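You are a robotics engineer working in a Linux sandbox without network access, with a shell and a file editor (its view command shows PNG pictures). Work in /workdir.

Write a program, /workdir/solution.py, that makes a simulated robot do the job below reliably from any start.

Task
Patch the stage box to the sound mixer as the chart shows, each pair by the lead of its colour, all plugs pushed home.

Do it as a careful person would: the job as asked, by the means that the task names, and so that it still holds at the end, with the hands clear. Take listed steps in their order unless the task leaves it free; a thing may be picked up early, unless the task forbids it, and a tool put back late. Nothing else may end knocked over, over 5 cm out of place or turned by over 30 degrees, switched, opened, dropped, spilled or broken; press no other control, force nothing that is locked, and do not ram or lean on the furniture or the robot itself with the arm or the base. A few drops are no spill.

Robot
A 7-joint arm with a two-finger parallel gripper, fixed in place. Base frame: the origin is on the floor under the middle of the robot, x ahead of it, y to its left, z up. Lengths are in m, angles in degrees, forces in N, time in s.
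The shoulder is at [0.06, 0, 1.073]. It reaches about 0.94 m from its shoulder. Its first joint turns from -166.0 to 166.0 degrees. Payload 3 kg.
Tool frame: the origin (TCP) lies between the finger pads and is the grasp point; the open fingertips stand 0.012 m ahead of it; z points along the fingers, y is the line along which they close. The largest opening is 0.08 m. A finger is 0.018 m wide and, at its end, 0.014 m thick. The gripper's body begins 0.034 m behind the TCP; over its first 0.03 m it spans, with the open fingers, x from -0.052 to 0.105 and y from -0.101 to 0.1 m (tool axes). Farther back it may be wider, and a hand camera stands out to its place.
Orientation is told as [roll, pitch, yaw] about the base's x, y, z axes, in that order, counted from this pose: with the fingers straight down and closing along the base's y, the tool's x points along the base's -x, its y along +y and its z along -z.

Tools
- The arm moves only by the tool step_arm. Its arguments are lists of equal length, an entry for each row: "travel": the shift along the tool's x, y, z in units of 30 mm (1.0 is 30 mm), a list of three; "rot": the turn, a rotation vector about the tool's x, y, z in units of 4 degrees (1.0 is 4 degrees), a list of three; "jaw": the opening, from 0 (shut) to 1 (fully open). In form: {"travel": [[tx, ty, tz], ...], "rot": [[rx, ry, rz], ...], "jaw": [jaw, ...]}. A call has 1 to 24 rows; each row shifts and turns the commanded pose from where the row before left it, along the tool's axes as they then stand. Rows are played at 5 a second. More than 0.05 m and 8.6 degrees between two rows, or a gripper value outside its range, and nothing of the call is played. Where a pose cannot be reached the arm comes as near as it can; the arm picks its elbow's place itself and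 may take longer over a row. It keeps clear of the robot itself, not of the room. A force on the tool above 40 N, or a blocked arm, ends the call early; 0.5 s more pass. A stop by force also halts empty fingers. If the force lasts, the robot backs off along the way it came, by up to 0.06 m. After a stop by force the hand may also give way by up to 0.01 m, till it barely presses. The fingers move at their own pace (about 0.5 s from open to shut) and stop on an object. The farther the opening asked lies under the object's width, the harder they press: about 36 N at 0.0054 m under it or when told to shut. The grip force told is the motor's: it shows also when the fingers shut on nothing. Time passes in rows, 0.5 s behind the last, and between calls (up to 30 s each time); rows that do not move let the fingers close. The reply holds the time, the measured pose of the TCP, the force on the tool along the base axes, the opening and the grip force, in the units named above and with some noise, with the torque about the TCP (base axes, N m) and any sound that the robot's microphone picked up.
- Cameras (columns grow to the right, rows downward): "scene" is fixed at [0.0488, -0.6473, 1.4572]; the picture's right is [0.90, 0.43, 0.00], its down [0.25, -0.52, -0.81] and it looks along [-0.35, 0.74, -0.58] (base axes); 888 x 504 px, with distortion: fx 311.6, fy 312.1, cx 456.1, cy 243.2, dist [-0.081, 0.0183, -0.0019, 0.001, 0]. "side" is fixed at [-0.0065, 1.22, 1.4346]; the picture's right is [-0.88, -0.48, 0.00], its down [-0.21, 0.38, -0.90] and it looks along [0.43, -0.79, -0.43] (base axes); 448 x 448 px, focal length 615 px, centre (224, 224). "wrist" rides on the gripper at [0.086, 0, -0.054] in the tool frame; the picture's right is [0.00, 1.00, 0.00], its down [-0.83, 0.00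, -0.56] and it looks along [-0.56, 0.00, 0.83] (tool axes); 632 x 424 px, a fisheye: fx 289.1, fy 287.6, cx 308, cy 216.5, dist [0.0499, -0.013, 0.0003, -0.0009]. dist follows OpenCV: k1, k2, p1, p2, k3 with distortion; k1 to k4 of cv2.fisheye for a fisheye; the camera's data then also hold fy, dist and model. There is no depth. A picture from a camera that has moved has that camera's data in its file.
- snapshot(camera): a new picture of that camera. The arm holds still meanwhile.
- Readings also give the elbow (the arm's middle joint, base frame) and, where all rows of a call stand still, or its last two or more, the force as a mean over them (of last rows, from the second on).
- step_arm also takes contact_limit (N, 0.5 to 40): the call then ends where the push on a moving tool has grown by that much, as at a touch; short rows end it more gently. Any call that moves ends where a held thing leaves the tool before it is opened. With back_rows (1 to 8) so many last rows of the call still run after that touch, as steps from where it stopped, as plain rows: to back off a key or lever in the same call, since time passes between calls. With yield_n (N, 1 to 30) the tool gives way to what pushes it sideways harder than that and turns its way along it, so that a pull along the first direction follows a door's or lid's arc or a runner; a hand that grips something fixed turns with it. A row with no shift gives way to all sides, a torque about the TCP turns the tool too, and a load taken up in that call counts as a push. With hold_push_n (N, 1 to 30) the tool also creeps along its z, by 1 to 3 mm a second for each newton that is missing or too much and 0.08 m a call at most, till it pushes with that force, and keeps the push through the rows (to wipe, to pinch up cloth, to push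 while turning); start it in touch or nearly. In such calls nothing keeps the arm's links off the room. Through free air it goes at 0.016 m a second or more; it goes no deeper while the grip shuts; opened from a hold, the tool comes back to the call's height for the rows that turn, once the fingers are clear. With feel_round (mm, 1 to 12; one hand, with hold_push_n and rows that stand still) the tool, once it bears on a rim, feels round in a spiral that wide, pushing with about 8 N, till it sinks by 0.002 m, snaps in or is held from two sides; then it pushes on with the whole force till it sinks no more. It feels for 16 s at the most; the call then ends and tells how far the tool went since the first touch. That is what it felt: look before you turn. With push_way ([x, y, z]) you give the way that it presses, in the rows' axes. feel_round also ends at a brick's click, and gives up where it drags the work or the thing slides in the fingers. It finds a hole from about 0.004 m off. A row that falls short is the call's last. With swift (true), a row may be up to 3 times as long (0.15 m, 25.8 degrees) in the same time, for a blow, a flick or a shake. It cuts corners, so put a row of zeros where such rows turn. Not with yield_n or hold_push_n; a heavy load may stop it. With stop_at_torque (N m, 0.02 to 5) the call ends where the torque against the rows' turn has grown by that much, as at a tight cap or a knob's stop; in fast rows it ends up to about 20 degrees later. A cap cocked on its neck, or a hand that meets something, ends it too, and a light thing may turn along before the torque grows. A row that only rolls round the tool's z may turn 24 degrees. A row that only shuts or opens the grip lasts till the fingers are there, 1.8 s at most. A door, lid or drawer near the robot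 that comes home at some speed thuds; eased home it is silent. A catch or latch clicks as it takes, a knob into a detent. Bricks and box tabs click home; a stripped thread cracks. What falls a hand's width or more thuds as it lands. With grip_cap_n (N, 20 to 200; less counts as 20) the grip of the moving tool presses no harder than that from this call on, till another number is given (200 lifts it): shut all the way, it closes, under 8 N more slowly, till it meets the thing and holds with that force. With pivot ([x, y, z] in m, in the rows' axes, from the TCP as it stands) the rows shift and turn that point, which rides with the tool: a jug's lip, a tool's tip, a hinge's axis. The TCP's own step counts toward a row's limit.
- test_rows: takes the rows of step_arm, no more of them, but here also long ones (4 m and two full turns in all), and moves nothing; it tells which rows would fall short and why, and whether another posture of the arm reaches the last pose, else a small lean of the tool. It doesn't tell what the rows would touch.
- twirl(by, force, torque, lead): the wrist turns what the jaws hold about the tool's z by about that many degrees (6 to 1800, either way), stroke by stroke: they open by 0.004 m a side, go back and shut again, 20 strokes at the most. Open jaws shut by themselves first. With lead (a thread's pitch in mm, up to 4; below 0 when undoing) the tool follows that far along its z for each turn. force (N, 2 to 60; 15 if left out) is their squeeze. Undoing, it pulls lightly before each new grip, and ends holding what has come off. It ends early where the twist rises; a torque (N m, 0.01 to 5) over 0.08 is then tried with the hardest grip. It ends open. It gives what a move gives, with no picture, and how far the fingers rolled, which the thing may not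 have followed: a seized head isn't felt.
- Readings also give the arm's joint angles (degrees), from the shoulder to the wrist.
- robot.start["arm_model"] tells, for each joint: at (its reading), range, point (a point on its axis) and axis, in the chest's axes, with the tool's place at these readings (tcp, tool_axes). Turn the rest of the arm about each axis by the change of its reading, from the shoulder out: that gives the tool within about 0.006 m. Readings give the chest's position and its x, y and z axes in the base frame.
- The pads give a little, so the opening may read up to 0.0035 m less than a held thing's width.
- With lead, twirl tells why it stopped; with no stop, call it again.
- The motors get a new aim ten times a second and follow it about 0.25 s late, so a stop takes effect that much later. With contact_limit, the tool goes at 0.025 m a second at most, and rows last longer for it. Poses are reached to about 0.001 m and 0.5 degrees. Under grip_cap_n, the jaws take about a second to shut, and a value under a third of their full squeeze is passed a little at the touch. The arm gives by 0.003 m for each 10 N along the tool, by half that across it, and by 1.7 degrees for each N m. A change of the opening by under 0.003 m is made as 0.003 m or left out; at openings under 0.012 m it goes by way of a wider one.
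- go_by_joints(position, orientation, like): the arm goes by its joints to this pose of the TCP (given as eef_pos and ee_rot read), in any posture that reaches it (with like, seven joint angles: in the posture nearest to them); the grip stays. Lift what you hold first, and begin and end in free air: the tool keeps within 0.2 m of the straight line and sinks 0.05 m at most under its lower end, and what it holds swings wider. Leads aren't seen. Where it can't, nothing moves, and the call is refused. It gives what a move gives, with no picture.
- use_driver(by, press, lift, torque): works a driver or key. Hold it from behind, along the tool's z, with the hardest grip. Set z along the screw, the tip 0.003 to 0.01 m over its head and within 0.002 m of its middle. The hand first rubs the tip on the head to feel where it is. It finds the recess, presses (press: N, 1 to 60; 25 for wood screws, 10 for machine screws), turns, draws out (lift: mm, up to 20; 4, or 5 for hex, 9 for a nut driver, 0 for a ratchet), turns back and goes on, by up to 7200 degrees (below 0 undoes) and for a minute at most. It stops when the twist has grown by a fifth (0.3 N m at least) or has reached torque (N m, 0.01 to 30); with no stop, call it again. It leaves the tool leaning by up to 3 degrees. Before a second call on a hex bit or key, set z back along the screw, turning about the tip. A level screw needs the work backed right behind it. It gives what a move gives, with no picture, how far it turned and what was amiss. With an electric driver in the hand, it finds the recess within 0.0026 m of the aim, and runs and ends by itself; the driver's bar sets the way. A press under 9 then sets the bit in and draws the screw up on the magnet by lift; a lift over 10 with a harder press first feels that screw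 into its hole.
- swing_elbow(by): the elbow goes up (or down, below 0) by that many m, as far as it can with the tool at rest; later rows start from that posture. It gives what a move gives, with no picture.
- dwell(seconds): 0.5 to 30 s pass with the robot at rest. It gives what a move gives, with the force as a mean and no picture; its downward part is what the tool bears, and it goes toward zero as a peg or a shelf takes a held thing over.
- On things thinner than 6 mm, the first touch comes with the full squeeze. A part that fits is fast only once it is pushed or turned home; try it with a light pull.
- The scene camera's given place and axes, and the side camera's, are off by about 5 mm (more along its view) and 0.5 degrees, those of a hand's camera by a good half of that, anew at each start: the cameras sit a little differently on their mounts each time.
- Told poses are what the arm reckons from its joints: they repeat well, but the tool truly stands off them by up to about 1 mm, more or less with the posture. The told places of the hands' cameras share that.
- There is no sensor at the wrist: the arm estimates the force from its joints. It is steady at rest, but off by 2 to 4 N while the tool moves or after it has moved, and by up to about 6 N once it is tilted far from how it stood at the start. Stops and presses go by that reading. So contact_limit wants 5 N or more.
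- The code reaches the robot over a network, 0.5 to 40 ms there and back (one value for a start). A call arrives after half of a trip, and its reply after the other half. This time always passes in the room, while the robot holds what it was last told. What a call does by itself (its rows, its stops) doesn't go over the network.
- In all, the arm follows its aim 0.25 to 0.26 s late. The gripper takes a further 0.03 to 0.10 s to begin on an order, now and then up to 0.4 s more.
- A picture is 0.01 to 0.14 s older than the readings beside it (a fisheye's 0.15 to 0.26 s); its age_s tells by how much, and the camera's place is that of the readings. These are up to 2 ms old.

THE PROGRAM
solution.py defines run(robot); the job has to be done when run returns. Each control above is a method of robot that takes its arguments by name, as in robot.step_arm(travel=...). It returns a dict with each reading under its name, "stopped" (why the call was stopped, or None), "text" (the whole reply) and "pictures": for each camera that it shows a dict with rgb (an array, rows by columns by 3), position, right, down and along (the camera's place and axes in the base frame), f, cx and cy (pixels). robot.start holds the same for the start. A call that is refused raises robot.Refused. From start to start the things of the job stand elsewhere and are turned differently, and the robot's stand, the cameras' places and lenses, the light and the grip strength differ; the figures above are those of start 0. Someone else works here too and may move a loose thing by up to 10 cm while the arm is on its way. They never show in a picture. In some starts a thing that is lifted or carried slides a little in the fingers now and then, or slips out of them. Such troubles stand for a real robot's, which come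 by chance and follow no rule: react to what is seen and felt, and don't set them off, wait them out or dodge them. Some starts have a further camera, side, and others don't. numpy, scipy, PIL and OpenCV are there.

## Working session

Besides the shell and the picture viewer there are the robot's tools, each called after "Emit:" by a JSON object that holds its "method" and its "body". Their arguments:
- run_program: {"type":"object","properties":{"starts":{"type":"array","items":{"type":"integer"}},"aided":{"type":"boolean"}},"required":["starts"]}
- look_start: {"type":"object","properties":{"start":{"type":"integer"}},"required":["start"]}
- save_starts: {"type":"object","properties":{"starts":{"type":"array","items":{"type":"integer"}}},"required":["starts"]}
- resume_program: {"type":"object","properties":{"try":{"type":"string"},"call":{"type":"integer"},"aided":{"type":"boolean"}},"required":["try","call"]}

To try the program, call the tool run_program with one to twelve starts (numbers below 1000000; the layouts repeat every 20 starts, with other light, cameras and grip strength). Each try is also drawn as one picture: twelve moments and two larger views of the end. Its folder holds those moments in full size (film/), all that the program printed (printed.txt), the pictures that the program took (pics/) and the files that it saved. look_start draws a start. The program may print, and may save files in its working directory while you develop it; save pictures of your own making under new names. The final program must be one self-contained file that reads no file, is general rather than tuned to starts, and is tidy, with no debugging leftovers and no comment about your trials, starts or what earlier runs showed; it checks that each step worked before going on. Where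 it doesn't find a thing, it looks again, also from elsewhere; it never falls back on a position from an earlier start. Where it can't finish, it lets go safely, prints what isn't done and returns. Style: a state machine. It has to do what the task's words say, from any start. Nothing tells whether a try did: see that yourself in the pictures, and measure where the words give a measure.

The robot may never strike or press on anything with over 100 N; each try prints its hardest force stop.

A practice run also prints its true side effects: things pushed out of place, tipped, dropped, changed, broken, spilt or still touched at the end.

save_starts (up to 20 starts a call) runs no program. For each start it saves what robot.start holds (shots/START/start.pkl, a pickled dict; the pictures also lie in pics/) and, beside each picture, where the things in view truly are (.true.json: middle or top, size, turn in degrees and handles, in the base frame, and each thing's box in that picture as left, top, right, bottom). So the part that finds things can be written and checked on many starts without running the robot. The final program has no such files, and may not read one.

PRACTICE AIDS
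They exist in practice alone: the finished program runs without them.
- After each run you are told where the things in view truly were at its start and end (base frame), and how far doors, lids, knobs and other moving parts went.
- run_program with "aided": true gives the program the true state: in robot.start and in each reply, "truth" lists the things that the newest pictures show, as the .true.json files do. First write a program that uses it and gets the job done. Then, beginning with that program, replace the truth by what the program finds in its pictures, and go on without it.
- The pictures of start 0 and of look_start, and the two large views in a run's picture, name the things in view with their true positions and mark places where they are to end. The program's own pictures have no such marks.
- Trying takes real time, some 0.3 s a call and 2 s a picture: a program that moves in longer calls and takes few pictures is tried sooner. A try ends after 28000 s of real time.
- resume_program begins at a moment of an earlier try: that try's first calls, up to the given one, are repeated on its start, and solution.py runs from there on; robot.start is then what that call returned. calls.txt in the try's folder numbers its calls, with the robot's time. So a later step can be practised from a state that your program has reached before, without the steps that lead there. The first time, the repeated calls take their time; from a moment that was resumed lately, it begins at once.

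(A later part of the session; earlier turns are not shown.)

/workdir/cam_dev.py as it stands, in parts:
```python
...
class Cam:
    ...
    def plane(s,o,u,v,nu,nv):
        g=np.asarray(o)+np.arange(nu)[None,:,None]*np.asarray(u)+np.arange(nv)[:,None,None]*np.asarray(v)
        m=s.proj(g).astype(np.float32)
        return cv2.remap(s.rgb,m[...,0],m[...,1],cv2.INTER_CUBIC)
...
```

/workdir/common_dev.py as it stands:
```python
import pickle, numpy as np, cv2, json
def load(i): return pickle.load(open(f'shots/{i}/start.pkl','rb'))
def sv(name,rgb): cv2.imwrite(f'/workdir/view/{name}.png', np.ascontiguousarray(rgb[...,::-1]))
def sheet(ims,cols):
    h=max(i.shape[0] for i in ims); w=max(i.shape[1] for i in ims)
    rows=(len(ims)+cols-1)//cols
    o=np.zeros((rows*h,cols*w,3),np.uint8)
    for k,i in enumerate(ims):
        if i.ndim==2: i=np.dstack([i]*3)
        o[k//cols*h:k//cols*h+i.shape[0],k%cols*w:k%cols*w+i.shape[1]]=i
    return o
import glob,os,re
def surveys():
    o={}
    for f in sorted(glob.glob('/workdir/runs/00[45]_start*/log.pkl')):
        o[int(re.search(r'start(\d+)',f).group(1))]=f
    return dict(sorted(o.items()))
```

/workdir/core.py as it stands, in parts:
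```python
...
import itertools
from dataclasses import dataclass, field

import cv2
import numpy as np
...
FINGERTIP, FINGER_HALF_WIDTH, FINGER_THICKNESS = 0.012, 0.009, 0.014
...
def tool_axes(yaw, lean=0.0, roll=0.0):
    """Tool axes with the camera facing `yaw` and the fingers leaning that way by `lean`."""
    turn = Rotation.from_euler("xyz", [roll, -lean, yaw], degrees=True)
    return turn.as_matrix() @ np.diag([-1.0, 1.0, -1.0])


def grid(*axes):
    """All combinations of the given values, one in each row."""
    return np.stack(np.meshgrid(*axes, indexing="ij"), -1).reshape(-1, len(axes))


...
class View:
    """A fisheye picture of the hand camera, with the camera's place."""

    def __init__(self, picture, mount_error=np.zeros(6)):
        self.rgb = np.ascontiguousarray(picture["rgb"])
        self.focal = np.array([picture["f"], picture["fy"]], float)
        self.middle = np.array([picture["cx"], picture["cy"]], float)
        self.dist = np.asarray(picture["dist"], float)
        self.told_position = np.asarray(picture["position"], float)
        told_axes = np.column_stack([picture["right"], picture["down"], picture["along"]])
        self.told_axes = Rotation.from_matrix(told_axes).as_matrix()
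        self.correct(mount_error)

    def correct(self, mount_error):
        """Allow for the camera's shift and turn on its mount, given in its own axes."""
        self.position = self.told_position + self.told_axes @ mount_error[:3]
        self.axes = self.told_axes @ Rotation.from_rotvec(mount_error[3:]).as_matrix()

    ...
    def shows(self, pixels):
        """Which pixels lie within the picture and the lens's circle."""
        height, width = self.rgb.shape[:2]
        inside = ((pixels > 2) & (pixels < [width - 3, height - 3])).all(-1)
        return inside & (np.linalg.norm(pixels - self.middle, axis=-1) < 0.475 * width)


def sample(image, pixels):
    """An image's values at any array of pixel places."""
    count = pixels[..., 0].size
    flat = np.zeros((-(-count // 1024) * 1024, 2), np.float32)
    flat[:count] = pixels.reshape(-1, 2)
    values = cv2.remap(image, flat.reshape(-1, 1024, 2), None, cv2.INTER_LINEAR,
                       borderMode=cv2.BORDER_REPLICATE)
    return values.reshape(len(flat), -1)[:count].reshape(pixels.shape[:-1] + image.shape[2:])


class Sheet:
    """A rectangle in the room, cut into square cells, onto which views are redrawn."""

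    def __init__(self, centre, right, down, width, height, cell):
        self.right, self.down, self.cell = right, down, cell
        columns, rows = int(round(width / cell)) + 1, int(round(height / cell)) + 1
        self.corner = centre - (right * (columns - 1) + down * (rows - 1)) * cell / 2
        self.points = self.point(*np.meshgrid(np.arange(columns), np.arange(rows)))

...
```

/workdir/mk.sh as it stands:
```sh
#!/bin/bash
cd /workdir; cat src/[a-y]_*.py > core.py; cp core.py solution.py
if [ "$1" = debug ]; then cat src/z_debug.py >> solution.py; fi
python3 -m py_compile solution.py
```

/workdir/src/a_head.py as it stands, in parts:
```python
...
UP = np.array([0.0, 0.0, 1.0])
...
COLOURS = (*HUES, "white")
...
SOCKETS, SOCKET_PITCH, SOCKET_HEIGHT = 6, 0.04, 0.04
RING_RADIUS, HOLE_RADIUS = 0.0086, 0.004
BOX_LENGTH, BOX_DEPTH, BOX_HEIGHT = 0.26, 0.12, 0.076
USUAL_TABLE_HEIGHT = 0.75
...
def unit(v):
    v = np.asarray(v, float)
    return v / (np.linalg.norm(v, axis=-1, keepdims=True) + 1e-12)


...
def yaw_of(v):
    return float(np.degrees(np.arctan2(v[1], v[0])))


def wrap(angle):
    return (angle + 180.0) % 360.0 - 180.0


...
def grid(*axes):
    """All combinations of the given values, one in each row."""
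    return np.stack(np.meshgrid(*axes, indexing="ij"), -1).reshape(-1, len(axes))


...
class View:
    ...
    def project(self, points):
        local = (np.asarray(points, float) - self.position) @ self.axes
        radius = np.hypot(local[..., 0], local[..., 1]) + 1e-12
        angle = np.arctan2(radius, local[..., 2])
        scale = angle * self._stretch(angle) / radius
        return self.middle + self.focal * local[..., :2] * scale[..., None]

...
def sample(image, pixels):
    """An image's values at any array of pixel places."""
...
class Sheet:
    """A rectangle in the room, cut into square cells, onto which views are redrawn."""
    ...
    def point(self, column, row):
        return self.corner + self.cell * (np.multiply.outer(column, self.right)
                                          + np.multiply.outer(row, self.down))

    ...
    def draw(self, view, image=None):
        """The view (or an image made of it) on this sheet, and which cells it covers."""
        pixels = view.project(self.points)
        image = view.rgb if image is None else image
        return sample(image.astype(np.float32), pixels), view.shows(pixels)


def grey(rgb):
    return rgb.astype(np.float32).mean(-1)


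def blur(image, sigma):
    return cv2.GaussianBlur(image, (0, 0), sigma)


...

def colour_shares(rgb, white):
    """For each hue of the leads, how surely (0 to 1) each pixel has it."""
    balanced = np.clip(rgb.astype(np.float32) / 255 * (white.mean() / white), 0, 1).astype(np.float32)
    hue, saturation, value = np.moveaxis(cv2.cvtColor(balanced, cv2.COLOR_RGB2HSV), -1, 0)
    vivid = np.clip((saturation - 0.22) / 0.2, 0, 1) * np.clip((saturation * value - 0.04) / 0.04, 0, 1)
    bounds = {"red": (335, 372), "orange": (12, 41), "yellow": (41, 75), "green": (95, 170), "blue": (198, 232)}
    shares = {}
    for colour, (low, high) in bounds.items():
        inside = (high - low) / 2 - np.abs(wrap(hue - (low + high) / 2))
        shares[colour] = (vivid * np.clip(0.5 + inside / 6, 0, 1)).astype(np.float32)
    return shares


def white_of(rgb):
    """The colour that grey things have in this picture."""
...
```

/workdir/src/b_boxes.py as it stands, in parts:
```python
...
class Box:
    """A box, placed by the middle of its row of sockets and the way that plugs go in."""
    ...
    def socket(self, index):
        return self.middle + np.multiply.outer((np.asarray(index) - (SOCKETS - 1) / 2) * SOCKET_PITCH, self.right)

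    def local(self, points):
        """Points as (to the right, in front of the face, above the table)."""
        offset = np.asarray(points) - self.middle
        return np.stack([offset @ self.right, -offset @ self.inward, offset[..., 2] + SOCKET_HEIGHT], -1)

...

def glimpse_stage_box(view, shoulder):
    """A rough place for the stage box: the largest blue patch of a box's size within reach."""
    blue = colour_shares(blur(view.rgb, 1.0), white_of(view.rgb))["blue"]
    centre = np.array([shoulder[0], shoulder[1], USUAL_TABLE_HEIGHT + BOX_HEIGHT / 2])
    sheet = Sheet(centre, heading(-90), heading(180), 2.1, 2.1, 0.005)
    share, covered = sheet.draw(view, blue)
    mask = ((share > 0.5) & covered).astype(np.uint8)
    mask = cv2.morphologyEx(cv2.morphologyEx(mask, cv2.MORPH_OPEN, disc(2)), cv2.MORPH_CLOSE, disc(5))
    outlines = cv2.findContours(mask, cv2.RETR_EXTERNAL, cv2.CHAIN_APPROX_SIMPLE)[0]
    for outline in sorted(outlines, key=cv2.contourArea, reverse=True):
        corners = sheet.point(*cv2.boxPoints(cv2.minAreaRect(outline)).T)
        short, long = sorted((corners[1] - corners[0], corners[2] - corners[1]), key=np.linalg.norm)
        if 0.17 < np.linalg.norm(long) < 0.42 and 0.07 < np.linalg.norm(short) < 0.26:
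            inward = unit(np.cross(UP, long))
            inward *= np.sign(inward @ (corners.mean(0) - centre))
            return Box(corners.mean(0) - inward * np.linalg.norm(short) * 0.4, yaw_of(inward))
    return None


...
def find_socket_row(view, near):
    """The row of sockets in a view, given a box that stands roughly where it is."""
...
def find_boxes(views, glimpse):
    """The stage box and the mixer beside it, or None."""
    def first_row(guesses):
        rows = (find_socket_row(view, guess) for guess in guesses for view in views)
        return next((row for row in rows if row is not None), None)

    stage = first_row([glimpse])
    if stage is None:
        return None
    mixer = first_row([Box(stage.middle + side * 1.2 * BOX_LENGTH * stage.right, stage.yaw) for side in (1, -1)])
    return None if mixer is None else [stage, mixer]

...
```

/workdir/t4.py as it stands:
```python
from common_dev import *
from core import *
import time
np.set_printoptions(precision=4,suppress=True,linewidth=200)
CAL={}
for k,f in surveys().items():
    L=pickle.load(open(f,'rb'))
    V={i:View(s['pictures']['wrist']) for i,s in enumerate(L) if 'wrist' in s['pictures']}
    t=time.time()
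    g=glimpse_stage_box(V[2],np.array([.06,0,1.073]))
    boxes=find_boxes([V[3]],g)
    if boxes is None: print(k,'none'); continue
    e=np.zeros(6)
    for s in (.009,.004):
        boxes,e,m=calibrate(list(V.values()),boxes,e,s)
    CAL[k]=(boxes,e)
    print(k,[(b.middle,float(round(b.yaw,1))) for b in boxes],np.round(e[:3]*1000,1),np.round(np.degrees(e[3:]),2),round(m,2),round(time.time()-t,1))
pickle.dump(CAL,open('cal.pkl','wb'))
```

View /workdir/view/a.png

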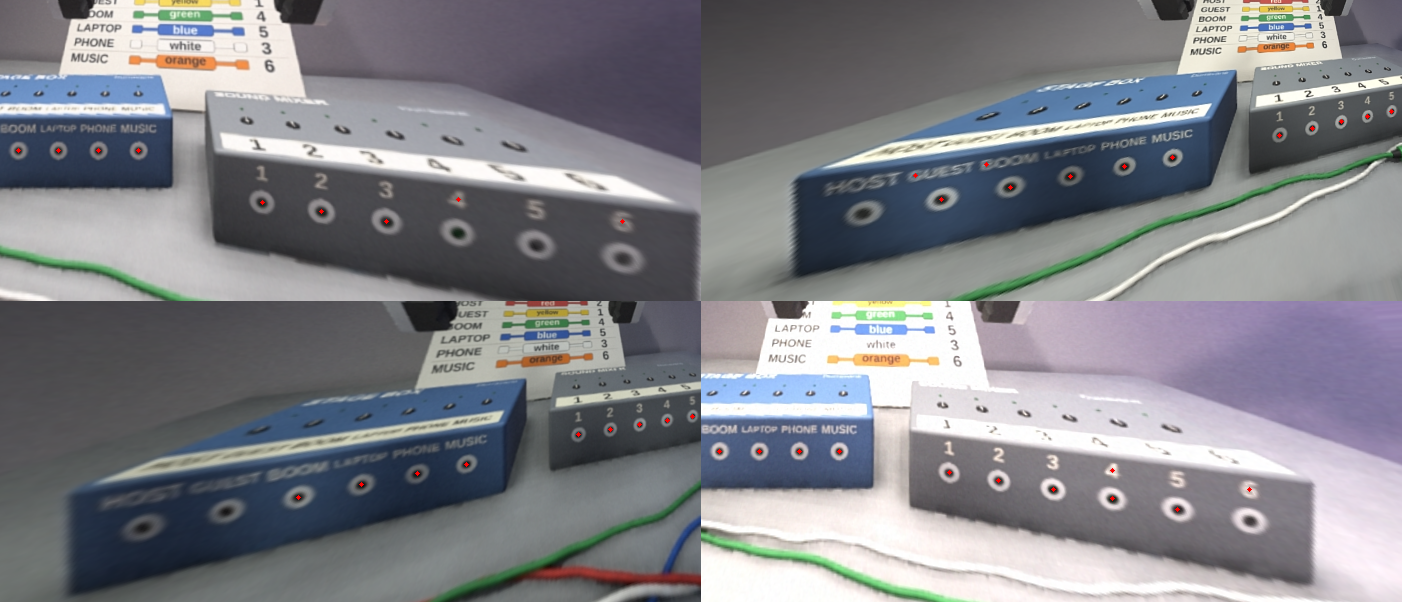

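```bash
cd /workdir && python3 - <<'E'
s=open('src/b_boxes.py').read()
s=s.replace('''    def first_row(guesses):
        rows = (find_socket_row(view, guess) for guess in guesses for view in views)
        return next((row for row in rows if row is not None), None)

    stage = first_row([glimpse])
    if stage is None:
        return None
    mixer = first_row([Box(stage.middle + side * 1.2 * BOX_LENGTH * stage.right, stage.yaw) for side in (1, -1)])
''','''    def first_row(middles, yaw):
        rows = (find_socket_row(view, Box(middle, yaw + turn))
                for middle in middles for turn in (0, -14, 14, -28, 28) for view in views)
        return next((row for row in rows if row is not None), None)

    stage = first_row([glimpse.middle], glimpse.yaw)
    if stage is None:
        return None
    mixer = first_row([stage.middle + side * 1.2 * BOX_LENGTH * stage.right for side in (1, -1)], stage.yaw)
''')
open('src/b_boxes.py','w').write(s)
E
cat > src/c_chart.py <<'E'
# --------------------------------------------------------------------------
# The chart
# --------------------------------------------------------------------------

def word_shape(ink):
    """A word's ink, centred and stretched to a standard size, ready for correlating."""
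    weight = np.clip(ink - 0.3 * np.percentile(ink, 98), 0, None) + 1e-9
    cells = np.stack(np.meshgrid(np.arange(ink.shape[1]), np.arange(ink.shape[0])), -1)
    centre = np.average(cells.reshape(-1, 2), 0, weight.ravel())
    spread = np.sqrt(np.average((cells - centre).reshape(-1, 2) ** 2, 0, weight.ravel()))
    places = grid(np.linspace(-2.2, 2.2, 24), np.linspace(-2.2, 2.2, 80)).reshape(24, 80, 2)[..., ::-1]
    shape = blur(sample(np.pad(ink, 1), centre + 1 + places * spread), 1.0)
    return unit((shape - shape.mean()).ravel())


def word_shapes(ink):
    """The word's shape with each of several slants, to bear a slightly wrong plane."""
    height, width = ink.shape
    shears = [np.float32([[1, slant, -slant * height / 2], [0, 1, 0]]) for slant in (-0.15, 0, 0.15)]
    return np.array([word_shape(cv2.warpAffine(ink, shear, (width, height))) for shear in shears])


def read_labels(views, box):
    """The shape of the label over each socket, from the views that show it best."""
    labels = []
    for index in range(SOCKETS):
        centre = box.socket(index) + LABEL_RISE * UP
        sheet = Sheet(centre, box.right, -UP, 0.97 * SOCKET_PITCH, 0.017, 0.0004)
        shapes = []
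        for view in sorted(views, key=lambda view: -unit(centre - view.position) @ box.inward
                           / np.linalg.norm(centre - view.position)):
            image, covered = sheet.draw(view, grey(view.rgb))
            if len(shapes) < 3 and covered.all() and not sheet.draw(view, view.hand)[0].any():
                shapes.append(word_shape(np.clip(image - np.percentile(image, 30), 0, None)))
        labels.append(unit(np.sum(shapes, 0)) if shapes else np.zeros(24 * 80))
    return np.array(labels)


def find_chart_rows(view, boxes):
    """The pixels of both ends of each coloured lead drawn on the chart, from the top down."""
    front = between(boxes)
    centre = front.middle + front.inward * (BOX_DEPTH + 0.08) + 0.1 * UP
    sheet = Sheet(centre, front.right, -UP, 0.7, 0.4, 0.001)
    sights = sheet.points - view.position
    clear = np.ones(sights.shape[:2], bool)
    for box in boxes:
        top = view.position + sights * ((box.middle[2] - SOCKET_HEIGHT + BOX_HEIGHT - view.position[2])
                                        / np.minimum(sights[..., 2:], -1e-6))
        clear &= (box.local(top)[..., 1] < -BOX_DEPTH - 0.004) | (np.abs(box.local(top)[..., 0]) > BOX_LENGTH)
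    rows = []
    for colour, share in colour_shares(blur(view.rgb, 0.6), white_of(view.rgb), 0.12).items():
        image, covered = sheet.draw(view, share)
        mask = cv2.morphologyEx(((image > 0.5) & covered & clear).astype(np.uint8), cv2.MORPH_CLOSE, np.ones((1, 19)))
        mask = cv2.morphologyEx(mask, cv2.MORPH_OPEN, np.ones((4, 4)))
        outlines = cv2.findContours(mask, cv2.RETR_EXTERNAL, cv2.CHAIN_APPROX_NONE)[0]
        if not outlines:
            return None
        filled = cv2.drawContours(np.zeros_like(mask), [max(outlines, key=cv2.contourArea)], 0, 1, -1)
        cells = np.argwhere(filled)[:, ::-1].astype(float)
        along = np.linalg.svd(cells - cells.mean(0), full_matrices=False)[2][0]
        along *= np.sign(along[0])
        reach = (cells - cells.mean(0)) @ along
        ends = cells.mean(0) + np.outer([reach.min(), reach.max()], along)
        rows.append((colour, ends))
    rows.sort(key=lambda row: row[1][:, 1].mean())
    return sheet, rows


def read_chart(view, boxes, labels):
    """For each colour its socket on either box, or None where the chart can't be read for sure."""
    found = find_chart_rows(view, boxes)
    if found is None:
        return None
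    sheet, rows = found
    ends = np.concatenate([row[1] for row in rows])
    readings = []
    for white_row in range(len(COLOURS)):
        lines = [line for line in range(len(COLOURS)) if line != white_row]
        ideal = np.array([(side, line) for line in lines for side in (-1.0, 1.0)])
        mapping = cv2.findHomography(ideal, ends)[0]
        if mapping is None or np.abs(cv2.perspectiveTransform(ideal[None], mapping)[0] - ends)[:, 1].max() > 3:
            continue
        colours = [row[0] for row in rows]
        colours.insert(white_row, "white")
        sockets, doubt = [], 0.0
        for columns, names in zip((np.linspace(-2.15, -1.08, 130), np.linspace(1.1, 1.7, 72)), labels):
            likeness = []
            for line in range(len(COLOURS)):
                places = np.stack(np.meshgrid(columns, line + np.linspace(-0.42, 0.42, 40)), -1)
                cells = cv2.perspectiveTransform(places, mapping)
                image = sample(grey(view.rgb), view.project(sheet.point(cells[..., 0], cells[..., 1])))
                ink = cv2.morphologyEx(image, cv2.MORPH_BLACKHAT, np.ones((25, 13)))
                likeness.append((word_shapes(ink) @ names.T).max(0))
            likeness = np.array(likeness)
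            order = linear_sum_assignment(-likeness)[1]
            matched = likeness[:, order]
            own = np.diag(matched)
            margin = (own[:, None] + own - matched - matched.T + np.eye(len(own))).min()
            doubt = max(doubt, 0.6 - own.min(), 0.15 - margin)
            sockets.append(order)
        if doubt <= 0:
            readings.append({colour: (int(a), int(b)) for colour, a, b in zip(colours, *sockets)})
    return readings[0] if len(readings) == 1 else None


E
python3 - <<'E'
s=open('/workdir/src/a_head.py').read()
s=s.replace("RING_RADIUS, HOLE_RADIUS = 0.0086, 0.004\n","RING_RADIUS, HOLE_RADIUS, LABEL_RISE = 0.0086, 0.004, 0.022\n")
s=s.replace("def colour_shares(rgb, white):","def colour_shares(rgb, white, palest=0.22):").replace("(saturation - 0.22) / 0.2","(saturation - palest) / 0.2")
open('/workdir/src/a_head.py','w').write(s)
s=open('/workdir/src/b_boxes.py').read()
s=s.replace('''def glimpse_stage_box''','''def between(boxes):
    """The line through both rows of sockets, as one box."""
    across = boxes[1].middle - boxes[0].middle
    yaw = yaw_of(across) + 90 * np.sign(across @ boxes[0].right)
    return Box((boxes[0].middle + boxes[1].middle) / 2, wrap(yaw))


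def glimpse_stage_box''')
open('/workdir/src/b_boxes.py','w').write(s)
E
./mk.sh; python3 t4.py | cut -c1-60
```

```text
0 [(array([0.6486, 0.3341, 0.7831]), 5.6), (array([0.6438, 0
1 [(array([0.3016, 0.5949, 0.7803]), 44.7), (array([0.5274, 
2 [(array([0.3982, 0.6199, 0.7822]), 46.6), (array([0.6236, 
3 [(array([0.4543, 0.6665, 0.7801]), 55.0), (array([0.6441, 
4 [(array([0.3616, 0.662 , 0.78  ]), 40.6), (array([0.569 , 
5 [(array([0.3956, 0.622 , 0.7801]), 45.4), (array([0.6259, 
6 [(array([0.3972, 0.5597, 0.7806]), 41.8), (array([0.6263, 
7 [(array([0.4093, 0.6557, 0.7807]), 40.4), (array([0.6189, 
8 [(array([0.3586, 0.6853, 0.7803]), 46.1), (array([0.5799, 
9 [(array([0.3868, 0.6755, 0.78  ]), 48.8), (array([0.6031, 
10 [(array([0.4051, 0.7071, 0.7798]), 50.5), (array([0.6069,
13 [(array([0.3413, 0.7156, 0.7813]), 51.4), (array([0.5394,
14 [(array([0.3251, 0.5843, 0.7815]), 48.4), (array([0.5316,
15 [(array([0.372 , 0.6535, 0.7816]), 47.1), (array([0.6031,
17 [(array([0.4272, 0.687 , 0.7804]), 37.6), (array([0.6512,
18 [(array([0.4231, 0.6797, 0.7807]), 49.7), (array([0.6427,
19 [(array([0.371 , 0.6765, 0.7805]), 53.0), (array([0.576 ,
```

```bash
cd /workdir && cat > t7.py <<'E'
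from common_dev import *
L=pickle.load(open('runs/003_start0/log.pkl','rb'))
ims=[]
for i,s in enumerate(L):
    if 'wrist' in s['pictures']:
        print(i,s['last']['eef_pos'],s['last']['ee_rot'],s['last']['opening'])
        ims.append(cv2.resize(s['pictures']['wrist']['rgb'][130:424,208:408],None,fx=1.6,fy=1.6,interpolation=cv2.INTER_CUBIC))
sv('a',sheet(ims[-10:],5))
E
python3 t7.py
```

```text
0 [0.43, 0.3896, 0.7954] [0.1, -5.0, 89.9] 0.0278
1 [0.4298, 0.3897, 0.7573] [-0.1, -4.9, 90.0] 0.0276
2 [0.4312, 0.3901, 0.7567] [-0.5, -5.0, 90.0] 0.0125
3 [0.4291, 0.3897, 0.8153] [0.0, -4.8, 90.0] 0.0124
4 [0.5651, 0.387, 0.8097] [-0.1, -5.2, 5.7] 0.0124
5 [0.5882, 0.3887, 0.7897] [0.0, -5.2, 5.8] 0.0124
7 [0.5986, 0.3889, 0.7898] [-0.2, -5.1, 5.5] 0.0124
8 [0.5986, 0.3889, 0.7898] [-0.2, -5.1, 5.5] 0.0124
10 [0.6266, 0.3912, 0.79] [-0.7, -0.7, 6.1] 0.0276
11 [0.6272, 0.3914, 0.8396] [-0.7, -0.7, 6.1] 0.0276
```

View /workdir/view/a.png

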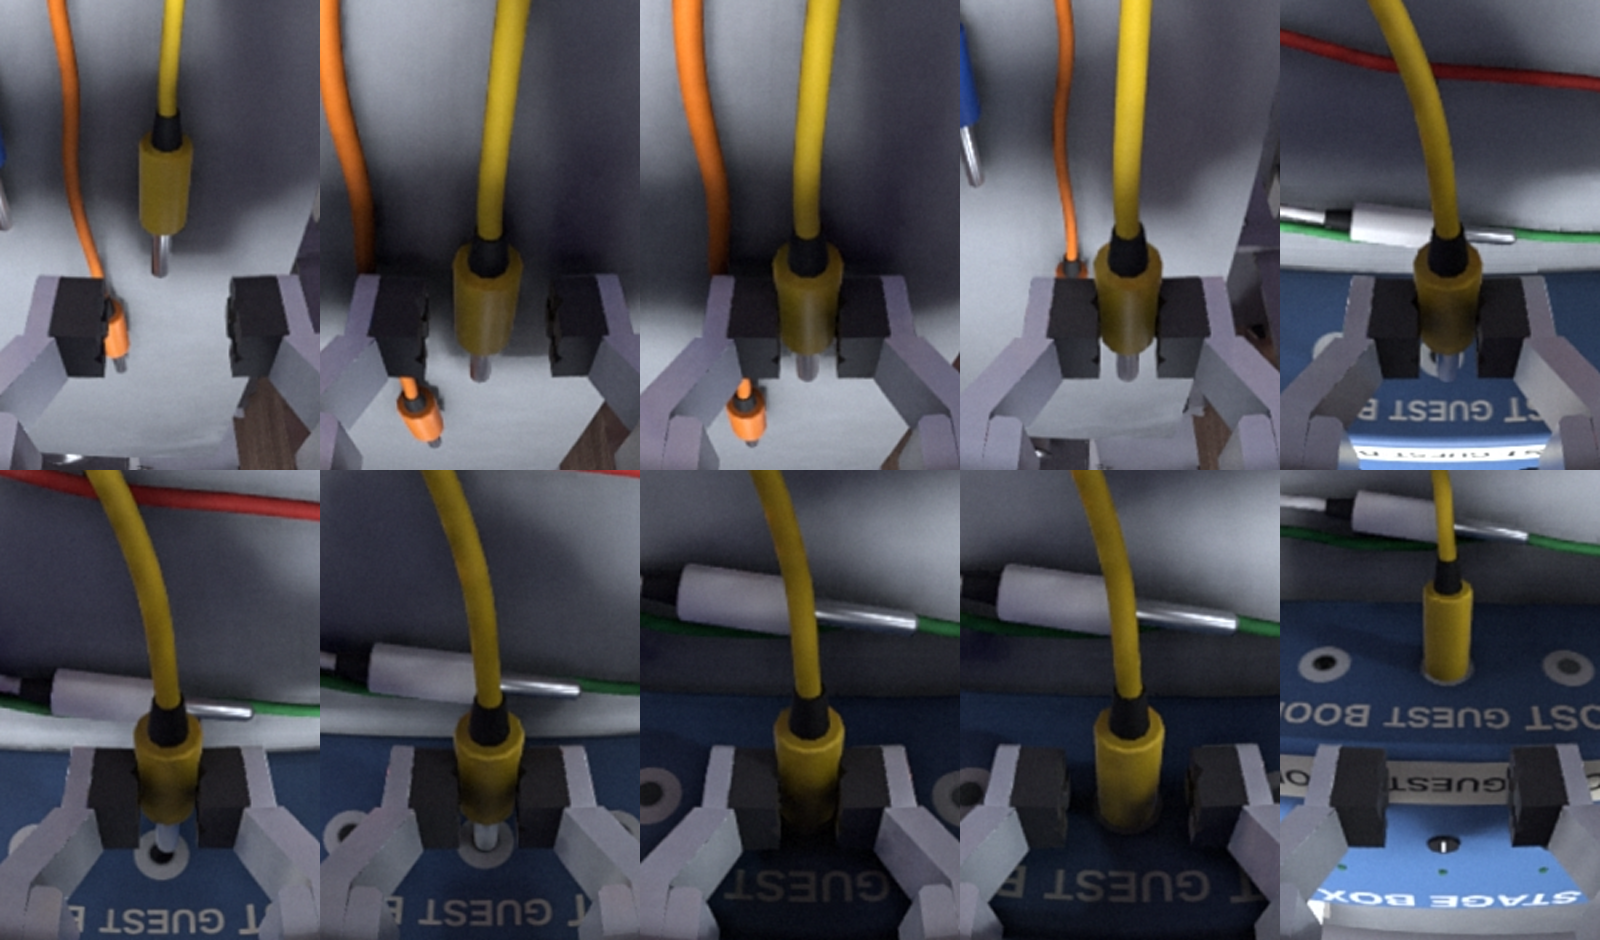

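```bash
cd /workdir && python3 - <<'E'
s=open('src/a_head.py').read()
s=s.replace('''    def __init__(self, picture, mount_error=np.zeros(6)):
        self.rgb = np.ascontiguousarray(picture["rgb"])
''','''    def __init__(self, picture, reading, mount_error=np.zeros(6)):
        self.rgb = np.ascontiguousarray(picture["rgb"])
        self.tool_position, self.tool_axes = measured_pose(reading)
        self.opening = reading["opening"]
''')
s=s.replace('''        return inside & (np.linalg.norm(pixels - self.middle, axis=-1) < 0.475 * width)
''','''        return inside & (np.linalg.norm(pixels - self.middle, axis=-1) < 0.475 * width)

    def cover(self, solids):
        """A mask of the pixels that convex solids cover, each given by points on it."""
        mask = np.zeros(self.rgb.shape[:2], np.float32)
        for points in solids:
            outline = cv2.convexHull(np.round(self.project(points) * 16).astype(np.int32))
            cv2.fillConvexPoly(mask, outline, 1.0, shift=4)
        return mask

    @cached_property
    def hand(self):
        """A mask of the pixels that the hand itself covers."""
        return self.cover(self.tool_position + grid(*part) @ self.tool_axes.T for part in hand_parts(self.opening))

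    @cached_property
    def shares(self):
        return colour_shares(blur(self.rgb, 0.6), white_of(self.rgb))
''')
s=s.replace('''def grid(*axes):''','''def measured_pose(reading):
    turn = Rotation.from_euler("xyz", reading["ee_rot"], degrees=True)
    return np.array(reading["eef_pos"], float), turn.as_matrix() @ tool_axes(0)


def hand_parts(opening):
    """The hand as blocks, each with its limits along the tool's x, y and z."""
    half = opening / 2
    parts = [((-0.052, -0.02), (-0.017, 0.017), (-0.09, -0.044)),
             ((0.06, 0.1), (-0.014, 0.014), (-0.075, -0.048))]
    for side in (-1, 1):
        parts.append(((-0.0095, 0.0095), (side * half, side * (half + 0.0135)), (-0.011, FINGERTIP)))
        parts.append(((-0.011, 0.011), (side * (half + 0.005), side * (half + 0.022)), (-0.034, -0.009)))
        for y in np.arange(0, 0.1, 0.025):
            parts.append(((-0.019, 0.019), (side * y, side * (y + 0.026)), (-0.07, -0.034)))
    return parts


def grid(*axes):''')
s=s.replace("self.cover(self.tool_position + grid(*part) @ self.tool_axes.T for part in hand_parts(self.opening))",
 "self.cover(self.tool_position + grid(*part) @ self.tool_axes.T\n                          for part in hand_parts(self.opening) if part[0][1] < 0.05)")
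s=s.replace("from dataclasses import dataclass, field\n","from dataclasses import dataclass, field\nfrom functools import cached_property\n")
open('src/a_head.py','w').write(s)
c=open('common_dev.py').read()
c+='''
def survey_views(k,View):
    L=pickle.load(open(surveys()[k],'rb'))
    return L,{i:View(s['pictures']['wrist'],s['last']) for i,s in enumerate(L) if 'wrist' in s['pictures'] and 'last' in s}
'''
open('common_dev.py','w').write(c)
E
./mk.sh; cat > t8.py <<'E'
from common_dev import *
from core import *
CAL=pickle.load(open('cal.pkl','rb'))
L,V=survey_views(3,View)
ims=[]
def ov(v):
    im=v.rgb.copy(); m=(v.hand>0.5).astype(np.uint8)
    cv2.drawContours(im,cv2.findContours(m,cv2.RETR_LIST,cv2.CHAIN_APPROX_NONE)[0],-1,(0,255,0),1); return im[200:]
V[7].correct(CAL[3][1]); ims.append(ov(V[7]))
L=pickle.load(open('runs/003_start0/log.pkl','rb'))
for i in (0,3,5): ims.append(ov(View(L[i]['pictures']['wrist'],L[i]['last'],CAL[0][1])))
sv('a',sheet(ims,2))
for k in CAL:
    L,V=survey_views(k,View); boxes,e=CAL[k]
    for v in V.values(): v.correct(e)
    labels=[read_labels(list(V.values()),b) for b in boxes]
    print(k,read_chart(V[3],boxes,labels))
E
python3 t8.py
```

```text
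0 None
1 None
2 None
3 None
4 None
5 None
6 None
7 None
8 None
9 None
10 None
13 None
14 None
15 None
17 None
18 None
19 None
```

View /workdir/view/a.png

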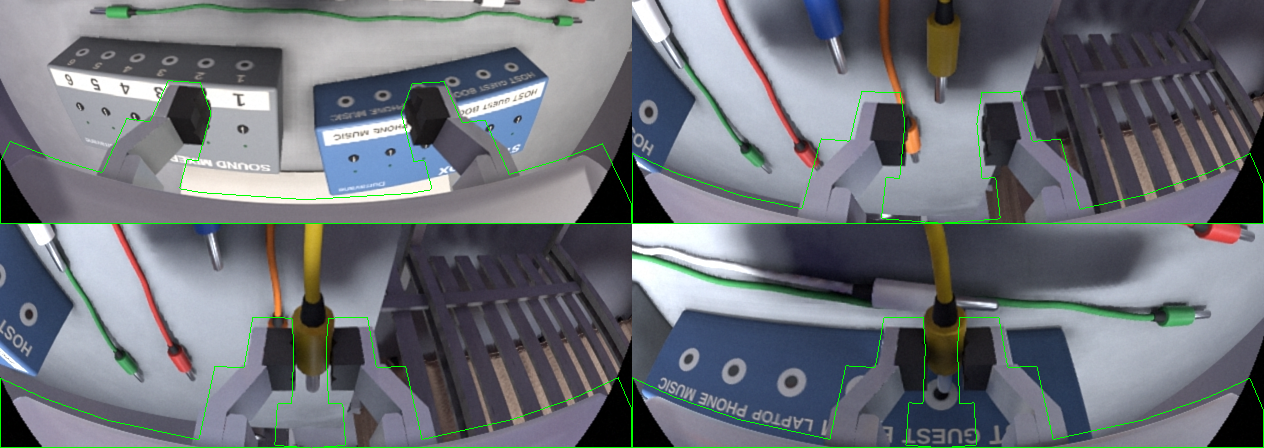

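```bash
cd /workdir && cat > t8.py <<'E'
from common_dev import *
from core import *
CAL=pickle.load(open('cal.pkl','rb'))
ims=[]
for k in (0,1,3,9,14,19):
    L,V=survey_views(k,View); boxes,e=CAL[k]
    for v in V.values(): v.correct(e)
    f=find_chart_rows(V[3],boxes)
    front=between(boxes)
    sh=Sheet(front.middle + front.inward * (BOX_DEPTH + 0.08) + 0.1 * UP, front.right, -UP, 0.7, 0.4, 0.001)
    im=np.clip(sh.draw(V[3])[0],0,255).astype(np.uint8)
    if f:
        for c,en in f[1]:
            for p in en: cv2.circle(im,(int(p[0]),int(p[1])),2,(0,0,0),-1)
    else: print(k,'no rows')
    im=im[:,120:580]
    lab=[]
    for b in boxes:
        lb=read_labels(list(V.values()),b)
        lab.append(np.hstack([np.clip(128+l.reshape(24,80)*2000,0,255) for l in lb])[:,:460])
    ims.append(np.vstack([im[:330],np.dstack([np.vstack(lab)]*3).astype(np.uint8)]))
sv('a',sheet(ims,3))
E
python3 t8.py
```

```text
(no output)
```

View /workdir/view/a.png

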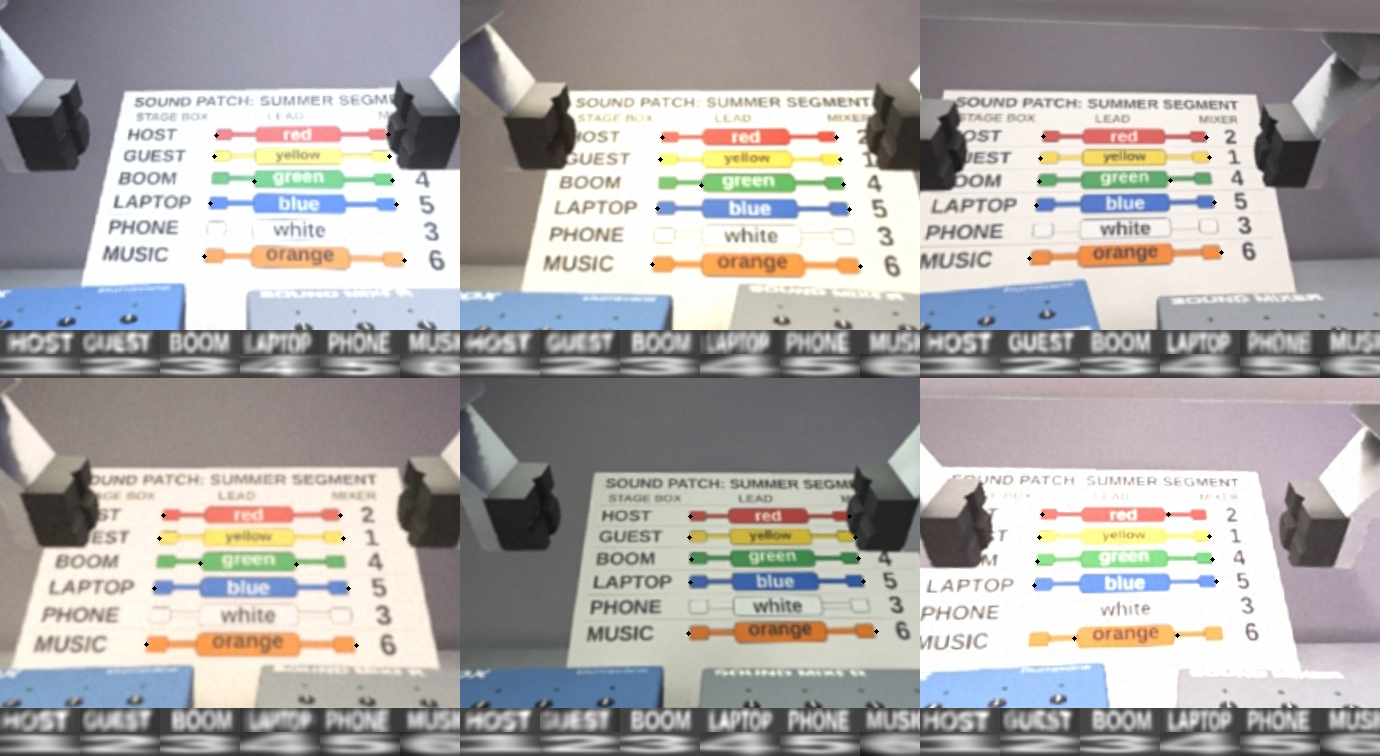

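```bash
cd /workdir && python3 - <<'E'
from common_dev import *
np.set_printoptions(precision=3,suppress=True,linewidth=200)
s=load(3)
print(s.keys()); print(s['arm_model']); 
for i in range(20):
    s=load(i); print(i,s['eef_pos'],s['ee_rot'],s['chest position'],s['arm_model']['joints'][1]['point'] if 'joints' in s['arm_model'] else '')
E
```

```text
dict_keys(['stopped', 'text', 't', 'eef_pos', 'ee_rot', 'wrist_force', 'torque', 'opening', 'grip_force', 'joint angles', 'elbow', 'chest position', 'chest axes', 'pictures', 'arm_model'])
{'at': [62.73, -11.97, 0.37, 132.92, 0.13, 59.0, 63.05], 'range': [[-164.0, 164.0], [-99.0, 99.0], [-164.0, 164.0], [6.0, 174.0], [-164.0, 164.0], [-33.0, 179.0], [-209.0, 119.0]], 'point': [[0.06, 0.0, 0.0], [0.06, 0.0, 0.0], [0.03, -0.0582, 0.3091], [0.0665, 0.0137, 0.3262], [0.2349, 0.3452, 0.1995], [0.2349, 0.3452, 0.1995], [0.2748, 0.4237, 0.0926]], 'axis': [[0.0, 0.0, 1.0], [-0.8889, 0.4581, 0.0], [-0.095, -0.1843, 0.9783], [-0.8918, 0.4525, -0.0013], [0.3887, 0.7645, -0.5143], [-0.8912, 0.4536, 0.0006], [-0.0002, 0.001, -1.0]], 'slides': [False, False, False, False, False, False, False], 'tcp': [0.2747, 0.4238, -0.0074], 'tool_axes': [[-1.0, 0.0005, 0.0002], [0.0005, 1.0, 0.001], [-0.0002, 0.001, -1.0]]}
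0 [0.3528, 0.2637, 1.1058] [0.0, 0.0, 0.0] [0.0001, 0.0001, 1.073] 
1 [0.2852, 0.4593, 1.0608] [-0.1, 0.0, -0.1] [0.0002, -0.0, 1.0729] 
2 [0.371, 0.133, 1.0294] [0.0, 0.0, 0.0] [0.0, 0.0, 1.0729] 
3 [0.2749, 0.4239, 1.0655] [0.1, 0.0, 0.0] [0.0001, 0.0001, 1.0731] 
4 [0.2269, 0.5086, 1.089] [0.0, 0.0, 0.0] [-0.0002, -0.0, 1.0731] 
5 [0.5168, 0.0747, 1.0957] [0.0, 0.0, 0.1] [-0.0, -0.0, 1.0729] 
6 [0.4105, 0.1258, 1.0251] [0.1, -0.1, -0.1] [0.0001, -0.0, 1.073] 
7 [-0.0345, 0.4548, 1.0333] [-0.1, 0.0, 0.0] [-0.0, 0.0, 1.073] 
8 [-0.0444, 0.4067, 1.084] [0.0, -0.1, 0.0] [-0.0, -0.0001, 1.0727] 
9 [0.4118, 0.2677, 1.0885] [0.0, 0.0, 0.0] [0.0002, 0.0, 1.073] 
10 [0.3671, 0.4227, 1.0095] [-0.1, 0.0, 0.0] [0.0002, 0.0001, 1.073] 
11 [0.476, 0.2388, 1.0972] [-0.1, -0.1, -0.1] [0.0, 0.0001, 1.0731] 
12 [0.5055, 0.2288, 1.0595] [0.0, 0.0, -0.1] [0.0, -0.0001, 1.073] 
13 [0.1917, 0.3275, 1.111] [0.0, -0.1, 0.0] [-0.0002, -0.0002, 1.0732] 
14 [0.429, 0.2266, 1.0222] [0.0, 0.0, 0.0] [-0.0, -0.0001, 1.073] 
15 [0.0347, 0.433, 1.0582] [0.0, 0.0, 0.4] [0.0001, -0.0001, 1.0734] 
16 [-0.085, 0.4755, 1.0601] [0.0, 0.0, 0.0] [-0.0002, -0.0001, 1.0728] 
17 [0.4474, 0.152, 1.0134] [0.0, 0.1, 0.1] [0.0001, 0.0001, 1.0732] 
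18 [0.4208, 0.1346, 1.0741] [0.0, 0.0, 0.0] [-0.0001, -0.0001, 1.0731] 
19 [-0.0068, 0.5579, 1.0161] [0.0, 0.0, -0.1] [-0.0001, 0.0001, 1.073] 
```

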